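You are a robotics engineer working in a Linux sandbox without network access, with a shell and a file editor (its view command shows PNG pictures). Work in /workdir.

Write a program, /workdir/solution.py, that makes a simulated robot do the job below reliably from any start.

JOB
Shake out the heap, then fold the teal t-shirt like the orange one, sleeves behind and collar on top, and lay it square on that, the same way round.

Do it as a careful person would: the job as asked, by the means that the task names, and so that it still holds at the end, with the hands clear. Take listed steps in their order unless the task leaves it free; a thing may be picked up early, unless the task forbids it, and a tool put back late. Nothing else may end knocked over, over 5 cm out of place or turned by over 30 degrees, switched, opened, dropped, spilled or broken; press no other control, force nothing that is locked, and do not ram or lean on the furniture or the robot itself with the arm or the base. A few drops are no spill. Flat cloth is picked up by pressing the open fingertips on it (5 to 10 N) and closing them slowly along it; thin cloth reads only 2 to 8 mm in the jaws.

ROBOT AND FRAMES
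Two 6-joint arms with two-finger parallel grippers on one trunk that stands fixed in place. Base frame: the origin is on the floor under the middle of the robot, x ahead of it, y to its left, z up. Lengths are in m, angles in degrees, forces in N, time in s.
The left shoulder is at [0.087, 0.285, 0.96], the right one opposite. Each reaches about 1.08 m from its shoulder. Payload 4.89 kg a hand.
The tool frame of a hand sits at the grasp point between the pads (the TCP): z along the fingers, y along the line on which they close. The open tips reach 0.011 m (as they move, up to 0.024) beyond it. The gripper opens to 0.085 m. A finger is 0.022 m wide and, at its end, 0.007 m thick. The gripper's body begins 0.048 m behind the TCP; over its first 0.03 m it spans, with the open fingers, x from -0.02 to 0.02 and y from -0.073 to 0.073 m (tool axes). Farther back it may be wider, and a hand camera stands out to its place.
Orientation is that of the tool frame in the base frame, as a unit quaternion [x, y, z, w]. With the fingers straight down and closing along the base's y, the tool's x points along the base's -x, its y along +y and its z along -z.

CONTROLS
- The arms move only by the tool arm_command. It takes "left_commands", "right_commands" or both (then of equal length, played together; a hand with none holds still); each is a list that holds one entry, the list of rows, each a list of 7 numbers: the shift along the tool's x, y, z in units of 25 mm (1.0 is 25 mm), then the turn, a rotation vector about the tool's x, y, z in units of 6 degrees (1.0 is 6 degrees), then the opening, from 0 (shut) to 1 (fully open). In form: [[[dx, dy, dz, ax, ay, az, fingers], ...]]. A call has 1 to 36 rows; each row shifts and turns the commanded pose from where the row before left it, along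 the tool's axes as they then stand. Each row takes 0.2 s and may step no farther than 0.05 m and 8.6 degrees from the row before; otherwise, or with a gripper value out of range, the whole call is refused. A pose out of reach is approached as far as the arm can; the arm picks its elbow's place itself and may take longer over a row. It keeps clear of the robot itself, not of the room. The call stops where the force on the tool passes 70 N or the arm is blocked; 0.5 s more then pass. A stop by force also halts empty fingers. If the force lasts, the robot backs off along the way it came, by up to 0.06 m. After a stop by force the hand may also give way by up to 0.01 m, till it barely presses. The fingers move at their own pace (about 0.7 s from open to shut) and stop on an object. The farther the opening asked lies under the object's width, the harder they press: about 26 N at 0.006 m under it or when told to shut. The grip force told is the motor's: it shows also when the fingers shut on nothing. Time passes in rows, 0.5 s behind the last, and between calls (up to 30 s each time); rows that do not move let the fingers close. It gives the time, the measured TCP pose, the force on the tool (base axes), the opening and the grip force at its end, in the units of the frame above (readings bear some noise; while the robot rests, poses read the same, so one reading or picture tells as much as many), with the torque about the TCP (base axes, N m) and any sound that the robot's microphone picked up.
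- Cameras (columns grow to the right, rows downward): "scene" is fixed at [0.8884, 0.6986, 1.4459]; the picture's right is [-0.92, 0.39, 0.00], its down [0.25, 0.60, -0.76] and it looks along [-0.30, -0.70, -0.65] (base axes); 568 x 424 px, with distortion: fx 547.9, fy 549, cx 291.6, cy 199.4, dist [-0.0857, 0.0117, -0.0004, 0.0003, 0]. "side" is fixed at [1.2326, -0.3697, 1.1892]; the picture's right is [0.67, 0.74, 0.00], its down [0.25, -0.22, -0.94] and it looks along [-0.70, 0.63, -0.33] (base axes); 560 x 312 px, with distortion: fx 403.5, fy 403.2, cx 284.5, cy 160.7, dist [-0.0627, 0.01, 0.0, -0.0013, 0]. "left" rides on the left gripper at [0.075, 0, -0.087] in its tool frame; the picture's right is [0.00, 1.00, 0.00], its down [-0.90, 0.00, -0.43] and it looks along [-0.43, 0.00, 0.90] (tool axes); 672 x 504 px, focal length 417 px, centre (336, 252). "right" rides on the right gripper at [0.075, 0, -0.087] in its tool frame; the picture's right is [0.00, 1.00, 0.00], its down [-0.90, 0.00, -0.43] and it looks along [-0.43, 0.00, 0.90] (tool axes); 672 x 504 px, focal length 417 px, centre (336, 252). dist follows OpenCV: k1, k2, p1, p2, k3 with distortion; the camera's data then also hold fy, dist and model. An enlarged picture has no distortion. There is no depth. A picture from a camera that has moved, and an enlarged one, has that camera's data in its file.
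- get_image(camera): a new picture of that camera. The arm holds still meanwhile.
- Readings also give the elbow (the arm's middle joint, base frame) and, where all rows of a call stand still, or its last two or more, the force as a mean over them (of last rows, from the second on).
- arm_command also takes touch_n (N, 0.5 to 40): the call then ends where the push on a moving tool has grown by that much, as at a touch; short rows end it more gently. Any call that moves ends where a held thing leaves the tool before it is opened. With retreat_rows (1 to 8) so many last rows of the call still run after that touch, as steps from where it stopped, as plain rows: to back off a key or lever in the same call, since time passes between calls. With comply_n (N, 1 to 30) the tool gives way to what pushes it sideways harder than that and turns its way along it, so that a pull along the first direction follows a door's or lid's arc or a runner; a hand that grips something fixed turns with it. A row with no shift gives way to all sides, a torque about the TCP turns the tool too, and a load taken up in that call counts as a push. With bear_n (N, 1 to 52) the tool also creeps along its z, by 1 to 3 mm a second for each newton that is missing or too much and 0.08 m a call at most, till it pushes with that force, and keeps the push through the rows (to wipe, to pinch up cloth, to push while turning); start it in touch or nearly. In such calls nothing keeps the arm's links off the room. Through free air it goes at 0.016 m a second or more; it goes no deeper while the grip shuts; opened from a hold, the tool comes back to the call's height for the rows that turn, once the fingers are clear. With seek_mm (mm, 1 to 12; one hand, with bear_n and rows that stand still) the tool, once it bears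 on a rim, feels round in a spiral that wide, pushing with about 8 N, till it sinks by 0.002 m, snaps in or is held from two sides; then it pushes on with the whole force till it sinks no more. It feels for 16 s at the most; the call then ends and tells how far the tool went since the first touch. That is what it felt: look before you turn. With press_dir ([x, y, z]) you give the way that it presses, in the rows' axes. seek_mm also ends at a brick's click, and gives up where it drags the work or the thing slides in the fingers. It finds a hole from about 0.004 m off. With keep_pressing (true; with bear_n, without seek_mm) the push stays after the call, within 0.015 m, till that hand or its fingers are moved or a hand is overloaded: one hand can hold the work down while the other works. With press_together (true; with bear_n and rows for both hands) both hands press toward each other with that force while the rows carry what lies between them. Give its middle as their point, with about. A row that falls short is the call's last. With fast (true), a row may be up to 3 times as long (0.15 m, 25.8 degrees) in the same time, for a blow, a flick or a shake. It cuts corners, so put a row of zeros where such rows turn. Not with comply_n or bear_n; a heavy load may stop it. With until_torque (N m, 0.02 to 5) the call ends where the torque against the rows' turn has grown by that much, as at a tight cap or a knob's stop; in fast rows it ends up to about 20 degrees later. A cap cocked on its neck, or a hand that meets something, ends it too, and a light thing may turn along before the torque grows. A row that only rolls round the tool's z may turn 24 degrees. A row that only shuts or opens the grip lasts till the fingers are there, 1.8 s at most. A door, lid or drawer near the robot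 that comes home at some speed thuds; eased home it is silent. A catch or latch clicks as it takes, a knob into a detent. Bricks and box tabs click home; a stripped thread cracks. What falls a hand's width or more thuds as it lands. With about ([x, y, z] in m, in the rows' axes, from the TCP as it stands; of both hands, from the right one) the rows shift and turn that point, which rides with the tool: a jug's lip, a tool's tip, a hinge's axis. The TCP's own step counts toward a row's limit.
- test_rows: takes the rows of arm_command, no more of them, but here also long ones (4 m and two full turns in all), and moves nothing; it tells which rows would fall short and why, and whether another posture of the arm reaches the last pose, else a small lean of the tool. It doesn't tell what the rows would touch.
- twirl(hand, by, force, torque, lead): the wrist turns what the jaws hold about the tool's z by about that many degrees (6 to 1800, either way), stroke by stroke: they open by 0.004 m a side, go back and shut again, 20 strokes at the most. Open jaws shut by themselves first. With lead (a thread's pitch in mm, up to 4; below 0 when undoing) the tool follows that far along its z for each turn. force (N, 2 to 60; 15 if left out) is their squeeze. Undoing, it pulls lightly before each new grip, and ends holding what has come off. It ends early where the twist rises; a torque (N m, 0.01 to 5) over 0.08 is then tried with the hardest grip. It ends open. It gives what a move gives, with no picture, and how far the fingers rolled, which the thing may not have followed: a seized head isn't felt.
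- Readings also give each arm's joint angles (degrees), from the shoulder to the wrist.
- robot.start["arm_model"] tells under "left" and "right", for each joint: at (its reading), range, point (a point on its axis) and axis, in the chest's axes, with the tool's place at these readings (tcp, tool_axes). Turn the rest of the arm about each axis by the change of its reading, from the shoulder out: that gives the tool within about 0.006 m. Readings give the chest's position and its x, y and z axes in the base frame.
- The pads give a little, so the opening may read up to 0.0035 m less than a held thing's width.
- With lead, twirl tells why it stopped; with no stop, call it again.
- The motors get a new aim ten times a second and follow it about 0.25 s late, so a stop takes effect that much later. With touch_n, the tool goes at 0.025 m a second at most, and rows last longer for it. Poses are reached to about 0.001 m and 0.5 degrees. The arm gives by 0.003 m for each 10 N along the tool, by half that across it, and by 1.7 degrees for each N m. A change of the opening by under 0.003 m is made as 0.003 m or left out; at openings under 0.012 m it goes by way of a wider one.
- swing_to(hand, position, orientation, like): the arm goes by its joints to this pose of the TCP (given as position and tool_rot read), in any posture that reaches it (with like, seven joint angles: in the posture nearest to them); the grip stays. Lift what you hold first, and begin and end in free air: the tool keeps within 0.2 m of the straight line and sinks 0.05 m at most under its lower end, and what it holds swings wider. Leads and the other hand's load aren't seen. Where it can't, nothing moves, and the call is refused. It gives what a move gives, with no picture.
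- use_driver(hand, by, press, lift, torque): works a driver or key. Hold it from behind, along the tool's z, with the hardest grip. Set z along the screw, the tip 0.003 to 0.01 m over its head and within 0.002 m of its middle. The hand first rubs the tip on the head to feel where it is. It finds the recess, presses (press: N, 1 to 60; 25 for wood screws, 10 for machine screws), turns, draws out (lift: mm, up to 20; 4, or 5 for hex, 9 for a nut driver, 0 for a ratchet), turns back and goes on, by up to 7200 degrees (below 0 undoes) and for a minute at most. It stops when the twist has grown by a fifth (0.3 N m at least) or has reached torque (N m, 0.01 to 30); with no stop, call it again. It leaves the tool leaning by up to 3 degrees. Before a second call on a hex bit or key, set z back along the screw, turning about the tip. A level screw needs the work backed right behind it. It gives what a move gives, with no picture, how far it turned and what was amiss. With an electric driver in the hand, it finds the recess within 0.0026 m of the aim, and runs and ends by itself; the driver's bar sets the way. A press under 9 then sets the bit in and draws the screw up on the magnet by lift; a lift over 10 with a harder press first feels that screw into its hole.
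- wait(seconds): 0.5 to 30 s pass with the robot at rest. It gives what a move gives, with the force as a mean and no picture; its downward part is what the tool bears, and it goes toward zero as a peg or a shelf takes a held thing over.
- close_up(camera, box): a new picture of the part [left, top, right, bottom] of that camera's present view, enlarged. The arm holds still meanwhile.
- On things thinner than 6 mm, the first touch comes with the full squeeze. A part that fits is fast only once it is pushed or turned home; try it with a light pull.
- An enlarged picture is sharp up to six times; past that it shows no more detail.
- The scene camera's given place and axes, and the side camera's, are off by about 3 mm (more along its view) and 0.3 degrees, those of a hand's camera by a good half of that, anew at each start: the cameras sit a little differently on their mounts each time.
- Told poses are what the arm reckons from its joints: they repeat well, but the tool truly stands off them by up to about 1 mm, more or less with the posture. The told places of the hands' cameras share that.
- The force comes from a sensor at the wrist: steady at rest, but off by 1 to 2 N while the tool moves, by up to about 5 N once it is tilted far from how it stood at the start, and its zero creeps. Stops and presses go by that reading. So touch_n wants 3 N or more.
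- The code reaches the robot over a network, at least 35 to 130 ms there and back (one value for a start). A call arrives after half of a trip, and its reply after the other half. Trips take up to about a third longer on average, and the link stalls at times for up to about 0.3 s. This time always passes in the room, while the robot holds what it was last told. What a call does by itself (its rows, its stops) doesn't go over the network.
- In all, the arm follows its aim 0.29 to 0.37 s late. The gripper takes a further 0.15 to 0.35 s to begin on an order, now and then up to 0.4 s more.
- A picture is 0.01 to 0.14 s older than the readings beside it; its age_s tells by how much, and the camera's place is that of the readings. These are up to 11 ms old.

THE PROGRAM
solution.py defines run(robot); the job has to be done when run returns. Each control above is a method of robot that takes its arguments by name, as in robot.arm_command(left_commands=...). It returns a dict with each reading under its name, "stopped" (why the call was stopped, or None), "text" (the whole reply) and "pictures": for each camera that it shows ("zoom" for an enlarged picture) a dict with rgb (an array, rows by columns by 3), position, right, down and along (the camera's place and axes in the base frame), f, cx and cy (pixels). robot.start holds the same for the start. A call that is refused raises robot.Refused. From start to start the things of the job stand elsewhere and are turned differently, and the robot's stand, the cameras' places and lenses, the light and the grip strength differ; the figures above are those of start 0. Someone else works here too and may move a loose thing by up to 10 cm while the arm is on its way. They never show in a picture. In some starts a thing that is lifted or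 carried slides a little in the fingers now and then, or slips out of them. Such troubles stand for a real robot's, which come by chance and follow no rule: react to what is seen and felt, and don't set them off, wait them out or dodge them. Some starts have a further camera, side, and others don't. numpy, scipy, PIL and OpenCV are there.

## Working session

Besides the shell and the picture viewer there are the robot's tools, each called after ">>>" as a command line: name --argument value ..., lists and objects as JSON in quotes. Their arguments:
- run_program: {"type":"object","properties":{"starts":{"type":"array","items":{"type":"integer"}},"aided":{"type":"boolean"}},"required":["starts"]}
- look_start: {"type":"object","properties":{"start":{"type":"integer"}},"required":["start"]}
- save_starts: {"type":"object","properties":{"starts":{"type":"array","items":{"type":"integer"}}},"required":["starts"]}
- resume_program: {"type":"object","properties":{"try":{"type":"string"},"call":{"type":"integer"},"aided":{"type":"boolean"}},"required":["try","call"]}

Start 0 reads:
clock: 0.0
left_position: [0.5159, 0.3749, 1.05]
left_tool_rot: [0.001, 1.0, 0.0, 0.002]
left_wrist_force: [0.0, 0.0, 0.0]
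left_wrist_torque: [0.0, 0.0, 0.0]
left_opening: 0.0853
left_gripper_force: 0.0
left_joint angles: [-11.4, -5.9, 0.0, 109.4, 103.6, 90.0, -11.5]
left_elbow: [0.018, 0.4041, 1.3829]
right_position: [0.5541, -0.0858, 1.0516]
right_tool_rot: [0.0, 1.0, 0.0, 0.0]
right_wrist_force: [0.0, 0.0, 0.0]
right_wrist_torque: [0.0, 0.0, 0.0]
right_opening: 0.0853
right_gripper_force: 0.1
right_joint angles: [21.1, 13.2, 0.0, 88.6, 101.9, 90.0, 21.1]
right_elbow: [0.1479, -0.378, 1.3739]
chest position: [0.0, -0.0, 0.9601]
chest axes: [[1.0, 0.0, 0.0], [0.0, 1.0, 0.0], [0.0, 0.0, 1.0]]
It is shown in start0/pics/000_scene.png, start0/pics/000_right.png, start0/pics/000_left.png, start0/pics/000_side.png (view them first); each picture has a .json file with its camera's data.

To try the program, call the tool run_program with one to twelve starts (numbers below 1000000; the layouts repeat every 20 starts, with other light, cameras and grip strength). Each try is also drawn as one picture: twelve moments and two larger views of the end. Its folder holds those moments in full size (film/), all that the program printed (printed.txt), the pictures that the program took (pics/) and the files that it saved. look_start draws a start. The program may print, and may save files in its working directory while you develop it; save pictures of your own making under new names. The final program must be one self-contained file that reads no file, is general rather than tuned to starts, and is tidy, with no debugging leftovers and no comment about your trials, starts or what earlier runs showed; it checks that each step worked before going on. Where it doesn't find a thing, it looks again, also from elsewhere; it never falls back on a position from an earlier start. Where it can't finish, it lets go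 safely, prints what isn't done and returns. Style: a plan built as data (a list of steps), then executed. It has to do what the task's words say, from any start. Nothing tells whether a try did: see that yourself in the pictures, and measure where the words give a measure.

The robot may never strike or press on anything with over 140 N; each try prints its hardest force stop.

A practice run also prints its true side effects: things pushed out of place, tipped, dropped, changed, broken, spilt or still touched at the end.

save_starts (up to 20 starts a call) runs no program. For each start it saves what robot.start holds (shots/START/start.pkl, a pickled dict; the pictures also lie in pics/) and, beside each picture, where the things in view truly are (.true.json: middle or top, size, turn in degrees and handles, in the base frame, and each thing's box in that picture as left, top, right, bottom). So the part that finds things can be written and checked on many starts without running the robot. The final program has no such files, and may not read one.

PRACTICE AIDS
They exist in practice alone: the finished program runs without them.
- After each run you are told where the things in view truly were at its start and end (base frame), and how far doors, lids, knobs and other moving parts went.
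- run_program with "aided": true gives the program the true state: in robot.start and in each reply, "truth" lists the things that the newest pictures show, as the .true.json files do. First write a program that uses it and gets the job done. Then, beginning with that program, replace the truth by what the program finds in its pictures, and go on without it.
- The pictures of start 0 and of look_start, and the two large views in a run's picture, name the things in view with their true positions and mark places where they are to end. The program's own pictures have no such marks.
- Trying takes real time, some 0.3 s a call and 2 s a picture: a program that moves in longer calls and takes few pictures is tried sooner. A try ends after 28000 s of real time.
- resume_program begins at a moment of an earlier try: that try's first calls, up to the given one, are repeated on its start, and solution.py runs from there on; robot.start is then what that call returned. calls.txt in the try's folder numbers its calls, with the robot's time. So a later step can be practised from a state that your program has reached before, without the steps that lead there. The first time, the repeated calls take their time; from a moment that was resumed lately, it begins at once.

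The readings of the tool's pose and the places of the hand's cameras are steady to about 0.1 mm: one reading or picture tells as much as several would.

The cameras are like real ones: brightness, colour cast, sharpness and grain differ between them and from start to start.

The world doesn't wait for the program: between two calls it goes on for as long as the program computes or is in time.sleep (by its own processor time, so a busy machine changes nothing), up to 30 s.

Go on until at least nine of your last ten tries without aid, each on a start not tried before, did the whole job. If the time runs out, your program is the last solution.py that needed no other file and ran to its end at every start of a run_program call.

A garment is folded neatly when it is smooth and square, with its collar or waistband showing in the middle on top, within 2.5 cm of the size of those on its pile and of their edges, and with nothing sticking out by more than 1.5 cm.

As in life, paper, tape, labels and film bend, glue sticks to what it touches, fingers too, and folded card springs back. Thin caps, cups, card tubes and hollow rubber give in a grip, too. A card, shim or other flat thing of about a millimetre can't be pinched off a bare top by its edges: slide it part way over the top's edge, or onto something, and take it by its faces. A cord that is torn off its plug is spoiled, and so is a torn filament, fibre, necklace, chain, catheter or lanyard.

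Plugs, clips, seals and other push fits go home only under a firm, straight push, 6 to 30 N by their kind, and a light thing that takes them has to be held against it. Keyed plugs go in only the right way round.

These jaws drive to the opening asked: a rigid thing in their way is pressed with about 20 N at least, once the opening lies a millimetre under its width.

```bash
cd /workdir; ls -laR . | head -60; cat start0/pics/*.json; nproc; free -g; python3 -c "import numpy, scipy, cv2, PIL; print(numpy.__version__, scipy.__version__, cv2.__version__, PIL.__version__)"; pip list 2>/dev/null
```

```text
.:
total 16
drwxr-xr-x  4 agent agent 4096 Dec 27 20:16 .
drwxr-xr-x 22 root  root  4096 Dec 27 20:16 ..
drwxr-xr-x  2 agent agent 4096 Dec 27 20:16 pics
drwxr-xr-x  3 agent agent 4096 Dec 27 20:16 start0

./pics:
total 8
drwxr-xr-x 2 agent agent 4096 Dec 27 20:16 .
drwxr-xr-x 4 agent agent 4096 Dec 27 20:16 ..

./start0:
total 12
drwxr-xr-x 3 agent agent 4096 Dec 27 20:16 .
drwxr-xr-x 4 agent agent 4096 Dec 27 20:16 ..
drwxr-xr-x 2 agent agent 4096 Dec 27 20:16 pics

./start0/pics:
total 1376
drwxr-xr-x 2 agent agent   4096 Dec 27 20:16 .
drwxr-xr-x 3 agent agent   4096 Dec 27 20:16 ..
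-rw-r--r-- 1 agent agent    196 Jan  1  1970 000_left.json
-rw-r--r-- 1 agent agent 386605 Jan  1  1970 000_left.png
-rw-r--r-- 1 agent agent    197 Jan  1  1970 000_right.json
-rw-r--r-- 1 agent agent 430976 Jan  1  1970 000_right.png
-rw-r--r-- 1 agent agent    273 Jan  1  1970 000_scene.json
-rw-r--r-- 1 agent agent 299507 Jan  1  1970 000_scene.png
-rw-r--r-- 1 agent agent    271 Jan  1  1970 000_side.json
-rw-r--r-- 1 agent agent 257842 Jan  1  1970 000_side.png
{"position": [0.4403, 0.3748, 1.1359], "right": [0.0029, 1.0, 0.0007], "down": [0.9014, -0.0029, 0.4329], "along": [0.4329, -0.0007, -0.9014], "f": 416.7, "cx": 336.0, "cy": 252.0, "age_s": 0.045}{"position": [0.4782, -0.0862, 1.1385], "right": [0.0005, 1.0, 0.0001], "down": [0.9025, -0.0006, 0.4306], "along": [0.4306, -0.0002, -0.9025], "f": 416.7, "cx": 336.0, "cy": 252.0, "age_s": 0.019}{"position": [0.8884, 0.6986, 1.4459], "right": [-0.922, 0.3872, 0.0], "down": [0.2507, 0.597, -0.762], "along": [-0.2951, -0.7026, -0.6475], "f": 547.9, "cx": 291.6, "cy": 199.4, "fy": 549.0, "dist": [-0.0857, 0.0117, -0.0004, 0.0003, 0], "model": "radial", "age_s": 0.06}{"position": [1.2326, -0.3697, 1.1892], "right": [0.6703, 0.7421, 0.0], "down": [0.248, -0.2241, -0.9425], "along": [-0.6994, 0.6318, -0.3343], "f": 403.5, "cx": 284.5, "cy": 160.7, "fy": 403.2, "dist": [-0.0627, 0.01, 0.0, -0.0013, 0], "model": "radial", "age_s": 0.095}2
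               total        used        free      shared  buff/cache   available
Mem:               3           0           3           0           0           3
Swap:              0           0           0
2.3.5 1.16.1 4.12.0 12.3.0
```

View /workdir/start0/pics/000_scene.png

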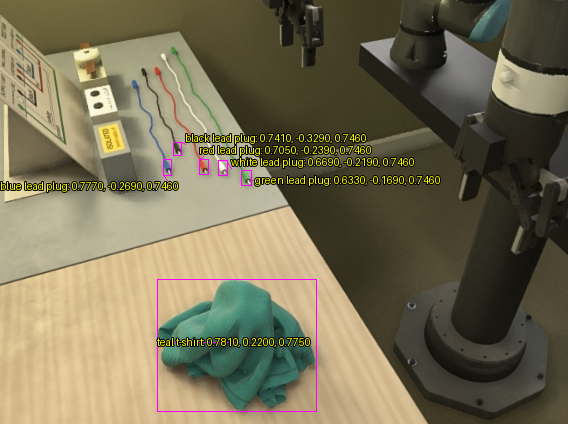

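View /workdir/start0/pics/000_right.png

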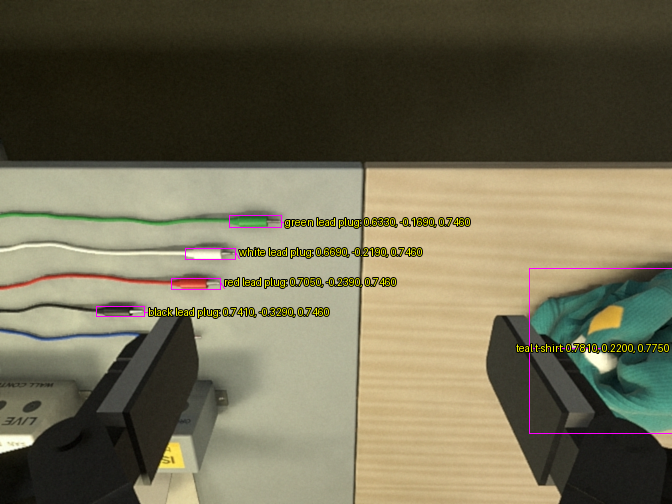

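View /workdir/start0/pics/000_left.png

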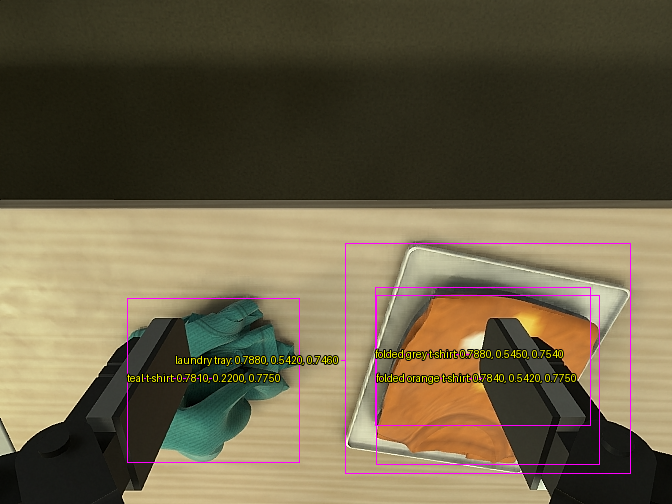

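View /workdir/start0/pics/000_side.png

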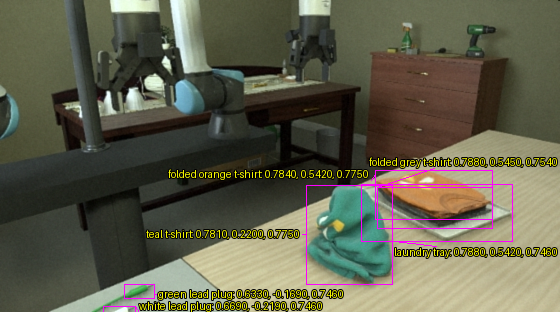

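>>> save_starts --starts '[0,1,2,3,4,5,6,7,8,9,10,11,12,13,14,15,16,17,18,19]'

```text
shots/0: start.pkl, pics/000_scene.true.json, pics/000_right.true.json, pics/000_left.true.json, pics/000_side.true.json
shots/1: start.pkl, pics/000_scene.true.json, pics/000_right.true.json, pics/000_left.true.json, pics/000_side.true.json
shots/2: start.pkl, pics/000_scene.true.json, pics/000_right.true.json, pics/000_left.true.json, pics/000_side.true.json
shots/3: start.pkl, pics/000_scene.true.json, pics/000_right.true.json, pics/000_left.true.json, pics/000_side.true.json
shots/4: start.pkl, pics/000_scene.true.json, pics/000_right.true.json, pics/000_left.true.json, pics/000_side.true.json
shots/5: start.pkl, pics/000_scene.true.json, pics/000_right.true.json, pics/000_left.true.json, pics/000_side.true.json
shots/6: start.pkl, pics/000_scene.true.json, pics/000_right.true.json, pics/000_left.true.json, pics/000_side.true.json
shots/7: start.pkl, pics/000_scene.true.json, pics/000_right.true.json, pics/000_left.true.json, pics/000_side.true.json
shots/8: start.pkl, pics/000_scene.true.json, pics/000_right.true.json, pics/000_left.true.json, pics/000_side.true.json
shots/9: start.pkl, pics/000_scene.true.json, pics/000_right.true.json, pics/000_left.true.json, pics/000_side.true.json
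shots/10: start.pkl, pics/000_scene.true.json, pics/000_right.true.json, pics/000_left.true.json, pics/000_side.true.json
shots/11: start.pkl, pics/000_scene.true.json, pics/000_right.true.json, pics/000_left.true.json, pics/000_side.true.json
shots/12: start.pkl, pics/000_scene.true.json, pics/000_right.true.json, pics/000_left.true.json, pics/000_side.true.json
shots/13: start.pkl, pics/000_scene.true.json, pics/000_right.true.json, pics/000_left.true.json, pics/000_side.true.json
shots/14: start.pkl, pics/000_scene.true.json, pics/000_right.true.json, pics/000_left.true.json, pics/000_side.true.json
shots/15: start.pkl, pics/000_scene.true.json, pics/000_right.true.json, pics/000_left.true.json, pics/000_side.true.json
shots/16: start.pkl, pics/000_scene.true.json, pics/000_right.true.json, pics/000_left.true.json, pics/000_side.true.json
shots/17: start.pkl, pics/000_scene.true.json, pics/000_right.true.json, pics/000_left.true.json, pics/000_side.true.json
shots/18: start.pkl, pics/000_scene.true.json, pics/000_right.true.json, pics/000_left.true.json, pics/000_side.true.json
shots/19: start.pkl, pics/000_scene.true.json, pics/000_right.true.json, pics/000_left.true.json, pics/000_side.true.json
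```

```bash
cd /workdir; ls shots/0 shots/0/pics; cat shots/0/pics/000_left.true.json; echo; python3 -c "
import pickle
d=pickle.load(open('shots/0/start.pkl','rb'))
for k,v in d.items():
    if k=='pictures':
        for c,p in v.items(): print(c,{a:(b if a!='rgb' else b.shape) for a,b in p.items()})
    else: print(k,v)
"
```

```text
shots/0:
pics
start.pkl

shots/0/pics:
000_left.json
000_left.png
000_left.true.json
000_right.json
000_right.png
000_right.true.json
000_scene.json
000_scene.png
000_scene.true.json
000_side.json
000_side.png
000_side.true.json
{"time_s": 0.0, "things": [{"name": "teal t-shirt", "centre": [0.781, 0.22, 0.775], "corners": [[0.683, 0.286, 0.75], [0.743, 0.135, 0.75], [0.89, 0.152, 0.744], [0.809, 0.32, 0.746]], "top_z": 0.868, "own_corners": [[0.862, 0.215, 0.742], [0.786, 0.197, 0.741], [0.764, 0.318, 0.741], [0.842, 0.147, 0.744]], "lies_open": 0.17, "neck": [0.69, 0.273, 0.741], "box": [127, 298, 299, 462]}, {"name": "green lead plug", "centre": [0.633, -0.169, 0.746], "size": [0.012, 0.012, 0.052], "yaw": -1.0, "tilt": 90, "foot_top_z": [0.739, 0.753]}, {"name": "white lead plug", "centre": [0.669, -0.219, 0.746], "size": [0.012, 0.012, 0.052], "yaw": -1.0, "tilt": 90, "foot_top_z": [0.739, 0.753]}, {"name": "red lead plug", "centre": [0.705, -0.239, 0.746], "size": [0.012, 0.012, 0.052], "yaw": -1.0, "tilt": 90, "foot_top_z": [0.739, 0.753]}, {"name": "folded orange t-shirt", "centre": [0.784, 0.542, 0.775], "size": [0.215, 0.244, 0.021], "yaw": -102.0, "tilt": 0, "foot_top_z": [0.765, 0.785], "box": [376, 295, 599, 464]}, {"name": "blue lead plug", "centre": [0.777, -0.269, 0.746], "size": [0.012, 0.012, 0.052], "yaw": -1.0, "tilt": 90, "foot_top_z": [0.739, 0.753]}, {"name": "black lead plug", "centre": [0.741, -0.329, 0.746], "size":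 [0.012, 0.012, 0.052], "yaw": -1.0, "tilt": 90, "foot_top_z": [0.739, 0.753]}, {"name": "folded grey t-shirt", "centre": [0.788, 0.545, 0.754], "size": [0.215, 0.244, 0.021], "yaw": -103.0, "tilt": 0, "foot_top_z": [0.744, 0.765], "box": [375, 287, 590, 425]}, {"name": "laundry tray", "centre": [0.788, 0.542, 0.746], "size": [0.25, 0.3, 0.012], "yaw": -102.0, "tilt": 0, "foot_top_z": [0.74, 0.752], "box": [345, 243, 630, 473]}]}
stopped None
text clock: 0.0
left_position: [0.5159, 0.3749, 1.05]
left_tool_rot: [0.001, 1.0, 0.0, 0.002]
left_wrist_force: [0.0, 0.0, 0.0]
left_wrist_torque: [0.0, 0.0, 0.0]
left_opening: 0.0853
left_gripper_force: 0.0
left_joint angles: [-11.4, -5.9, 0.0, 109.4, 103.6, 90.0, -11.5]
left_elbow: [0.018, 0.4041, 1.3829]
right_position: [0.5541, -0.0858, 1.0516]
right_tool_rot: [0.0, 1.0, 0.0, 0.0]
right_wrist_force: [0.0, 0.0, 0.0]
right_wrist_torque: [0.0, 0.0, 0.0]
right_opening: 0.0853
right_gripper_force: 0.1
right_joint angles: [21.1, 13.2, 0.0, 88.6, 101.9, 90.0, 21.1]
right_elbow: [0.1479, -0.378, 1.3739]
chest position: [0.0, -0.0, 0.9601]
chest axes: [[1.0, 0.0, 0.0], [0.0, 1.0, 0.0], [0.0, 0.0, 1.0]]
clock 0.0
left_position [0.5159, 0.3749, 1.05]
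left_tool_rot [0.001, 1.0, 0.0, 0.002]
left_wrist_force [0.0, 0.0, 0.0]
left_wrist_torque [0.0, 0.0, 0.0]
left_opening 0.0853
left_gripper_force 0.0
left_joint angles [-11.4, -5.9, 0.0, 109.4, 103.6, 90.0, -11.5]
left_elbow [0.018, 0.4041, 1.3829]
right_position [0.5541, -0.0858, 1.0516]
right_tool_rot [0.0, 1.0, 0.0, 0.0]
right_wrist_force [0.0, 0.0, 0.0]
right_wrist_torque [0.0, 0.0, 0.0]
right_opening 0.0853
right_gripper_force 0.1
right_joint angles [21.1, 13.2, 0.0, 88.6, 101.9, 90.0, 21.1]
right_elbow [0.1479, -0.378, 1.3739]
chest position [0.0, -0.0, 0.9601]
chest axes [[1.0, 0.0, 0.0], [0.0, 1.0, 0.0], [0.0, 0.0, 1.0]]
scene {'position': array([0.8884, 0.6986, 1.4459]), 'right': array([-0.922 ,  0.3872,  0.    ]), 'down': array([ 0.2507,  0.597 , -0.762 ]), 'along': array([-0.2951, -0.7026, -0.6475]), 'f': 547.9, 'cx': 291.6, 'cy': 199.4, 'fy': 549.0, 'dist': array([-0.0857,  0.0117, -0.0004,  0.0003,  0.    ]), 'model': 'radial', 'age_s': 0.06, 'rgb': (424, 568, 3)}
right {'position': array([ 0.4782, -0.0862,  1.1385]), 'right': array([5.e-04, 1.e+00, 1.e-04]), 'down': array([ 9.025e-01, -6.000e-04,  4.306e-01]), 'along': array([ 4.306e-01, -2.000e-04, -9.025e-01]), 'f': 416.7, 'cx': 336.0, 'cy': 252.0, 'age_s': 0.019, 'rgb': (504, 672, 3)}
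left {'position': array([0.4403, 0.3748, 1.1359]), 'right': array([2.9e-03, 1.0e+00, 7.0e-04]), 'down': array([ 0.9014, -0.0029,  0.4329]), 'along': array([ 4.329e-01, -7.000e-04, -9.014e-01]), 'f': 416.7, 'cx': 336.0, 'cy': 252.0, 'age_s': 0.045, 'rgb': (504, 672, 3)}
side {'position': array([ 1.2326, -0.3697,  1.1892]), 'right': array([0.6703, 0.7421, 0.    ]), 'down': array([ 0.248 , -0.2241, -0.9425]), 'along': array([-0.6994,  0.6318, -0.3343]), 'f': 403.5, 'cx': 284.5, 'cy': 160.7, 'fy': 403.2, 'dist': array([-0.0627,  0.01  ,  0.    , -0.0013,  0.    ]), 'model': 'radial', 'age_s': 0.095, 'rgb': (312, 560, 3)}
arm_model {'left': {'at': [-11.35, -5.93, 0.0, 109.35, 103.59, 89.99, -11.48], 'range': [[-170.0, 170.0], [-95.0, 112.0], [0.0, 0.0], [2.0, 164.0], [-66.0, 273.0], [-170.0, 170.0], [-175.0, 175.0]], 'point': [[0.06, 0.42, 0.0], [0.0872, 0.2847, 0.0], [0.0872, 0.2847, 0.0], [0.0183, 0.4045, 0.4227], [0.3922, 0.4795, 0.3317], [0.4172, 0.355, 0.3317], [0.5155, 0.3748, 0.232]], 'axis': [[0.0, 0.0, -1.0], [-0.1968, 0.9804, 0.0], [0.0, 0.0, 0.0], [-0.1968, 0.9804, 0.0], [0.1968, -0.9804, 0.0], [0.9804, 0.1968, 0.003], [-0.0029, -0.0004, 1.0]], 'slides': [False, False, False, False, False, False, False], 'tcp': [0.5159, 0.3748, 0.09], 'tool_axes': [[-1.0, 0.0022, -0.0029], [0.0022, 1.0, 0.0004], [0.0029, 0.0004, -1.0]]}, 'right': {'at': [21.09, 13.24, 0.0, 88.58, 101.86, 90.02, 21.09], 'range': [[-170.0, 170.0], [-95.0, 112.0], [0.0, 0.0], [2.0, 164.0], [-66.0, 273.0], [-170.0, 170.0], [-175.0, 175.0]], 'point': [[0.06, -0.42, 0.0], [0.0104, -0.2912, 0.0], [0.0104, -0.2912, 0.0], [0.1483, -0.3784, 0.4137], [0.5063, -0.2404, 0.3334], [0.4606, -0.1219, 0.3334], [0.554, -0.0859, 0.2334]], 'axis': [[0.0, 0.0, 1.0], [-0.3598, 0.933, 0.0], [0.0, 0.0, 0.0], [-0.3598, 0.933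, 0.0], [0.3598, -0.933, 0.0], [-0.933, -0.3598, -0.0006], [0.0007, 0.0, -1.0]], 'slides': [False, False, False, False, False, False, False], 'tcp': [0.5541, -0.0859, 0.0914], 'tool_axes': [[-1.0, 0.0001, -0.0007], [0.0001, 1.0, 0.0], [0.0007, 0.0, -1.0]]}}
```

```bash
cd /workdir; mkdir -p mine; cat > mine/sheet.py <<'E'
import pickle, numpy as np, cv2
for cam in ['scene','left','right','side']:
    ims=[]
    for s in range(20):
        d=pickle.load(open(f'shots/{s}/start.pkl','rb'))
        p=d['pictures'].get(cam)
        im=cv2.resize(p['rgb'],(400,300)) if p else np.zeros((300,400,3),np.uint8)
        im=im.copy(); cv2.putText(im,str(s),(5,25),0,0.9,(255,255,0),2)
        ims.append(im)
    sh=np.vstack([np.hstack(ims[i*5:i*5+5]) for i in range(4)])
    cv2.imwrite(f'mine/sheet_{cam}.png',sh[...,::-1])
E
python3 mine/sheet.py
```

```text
(no output)
```

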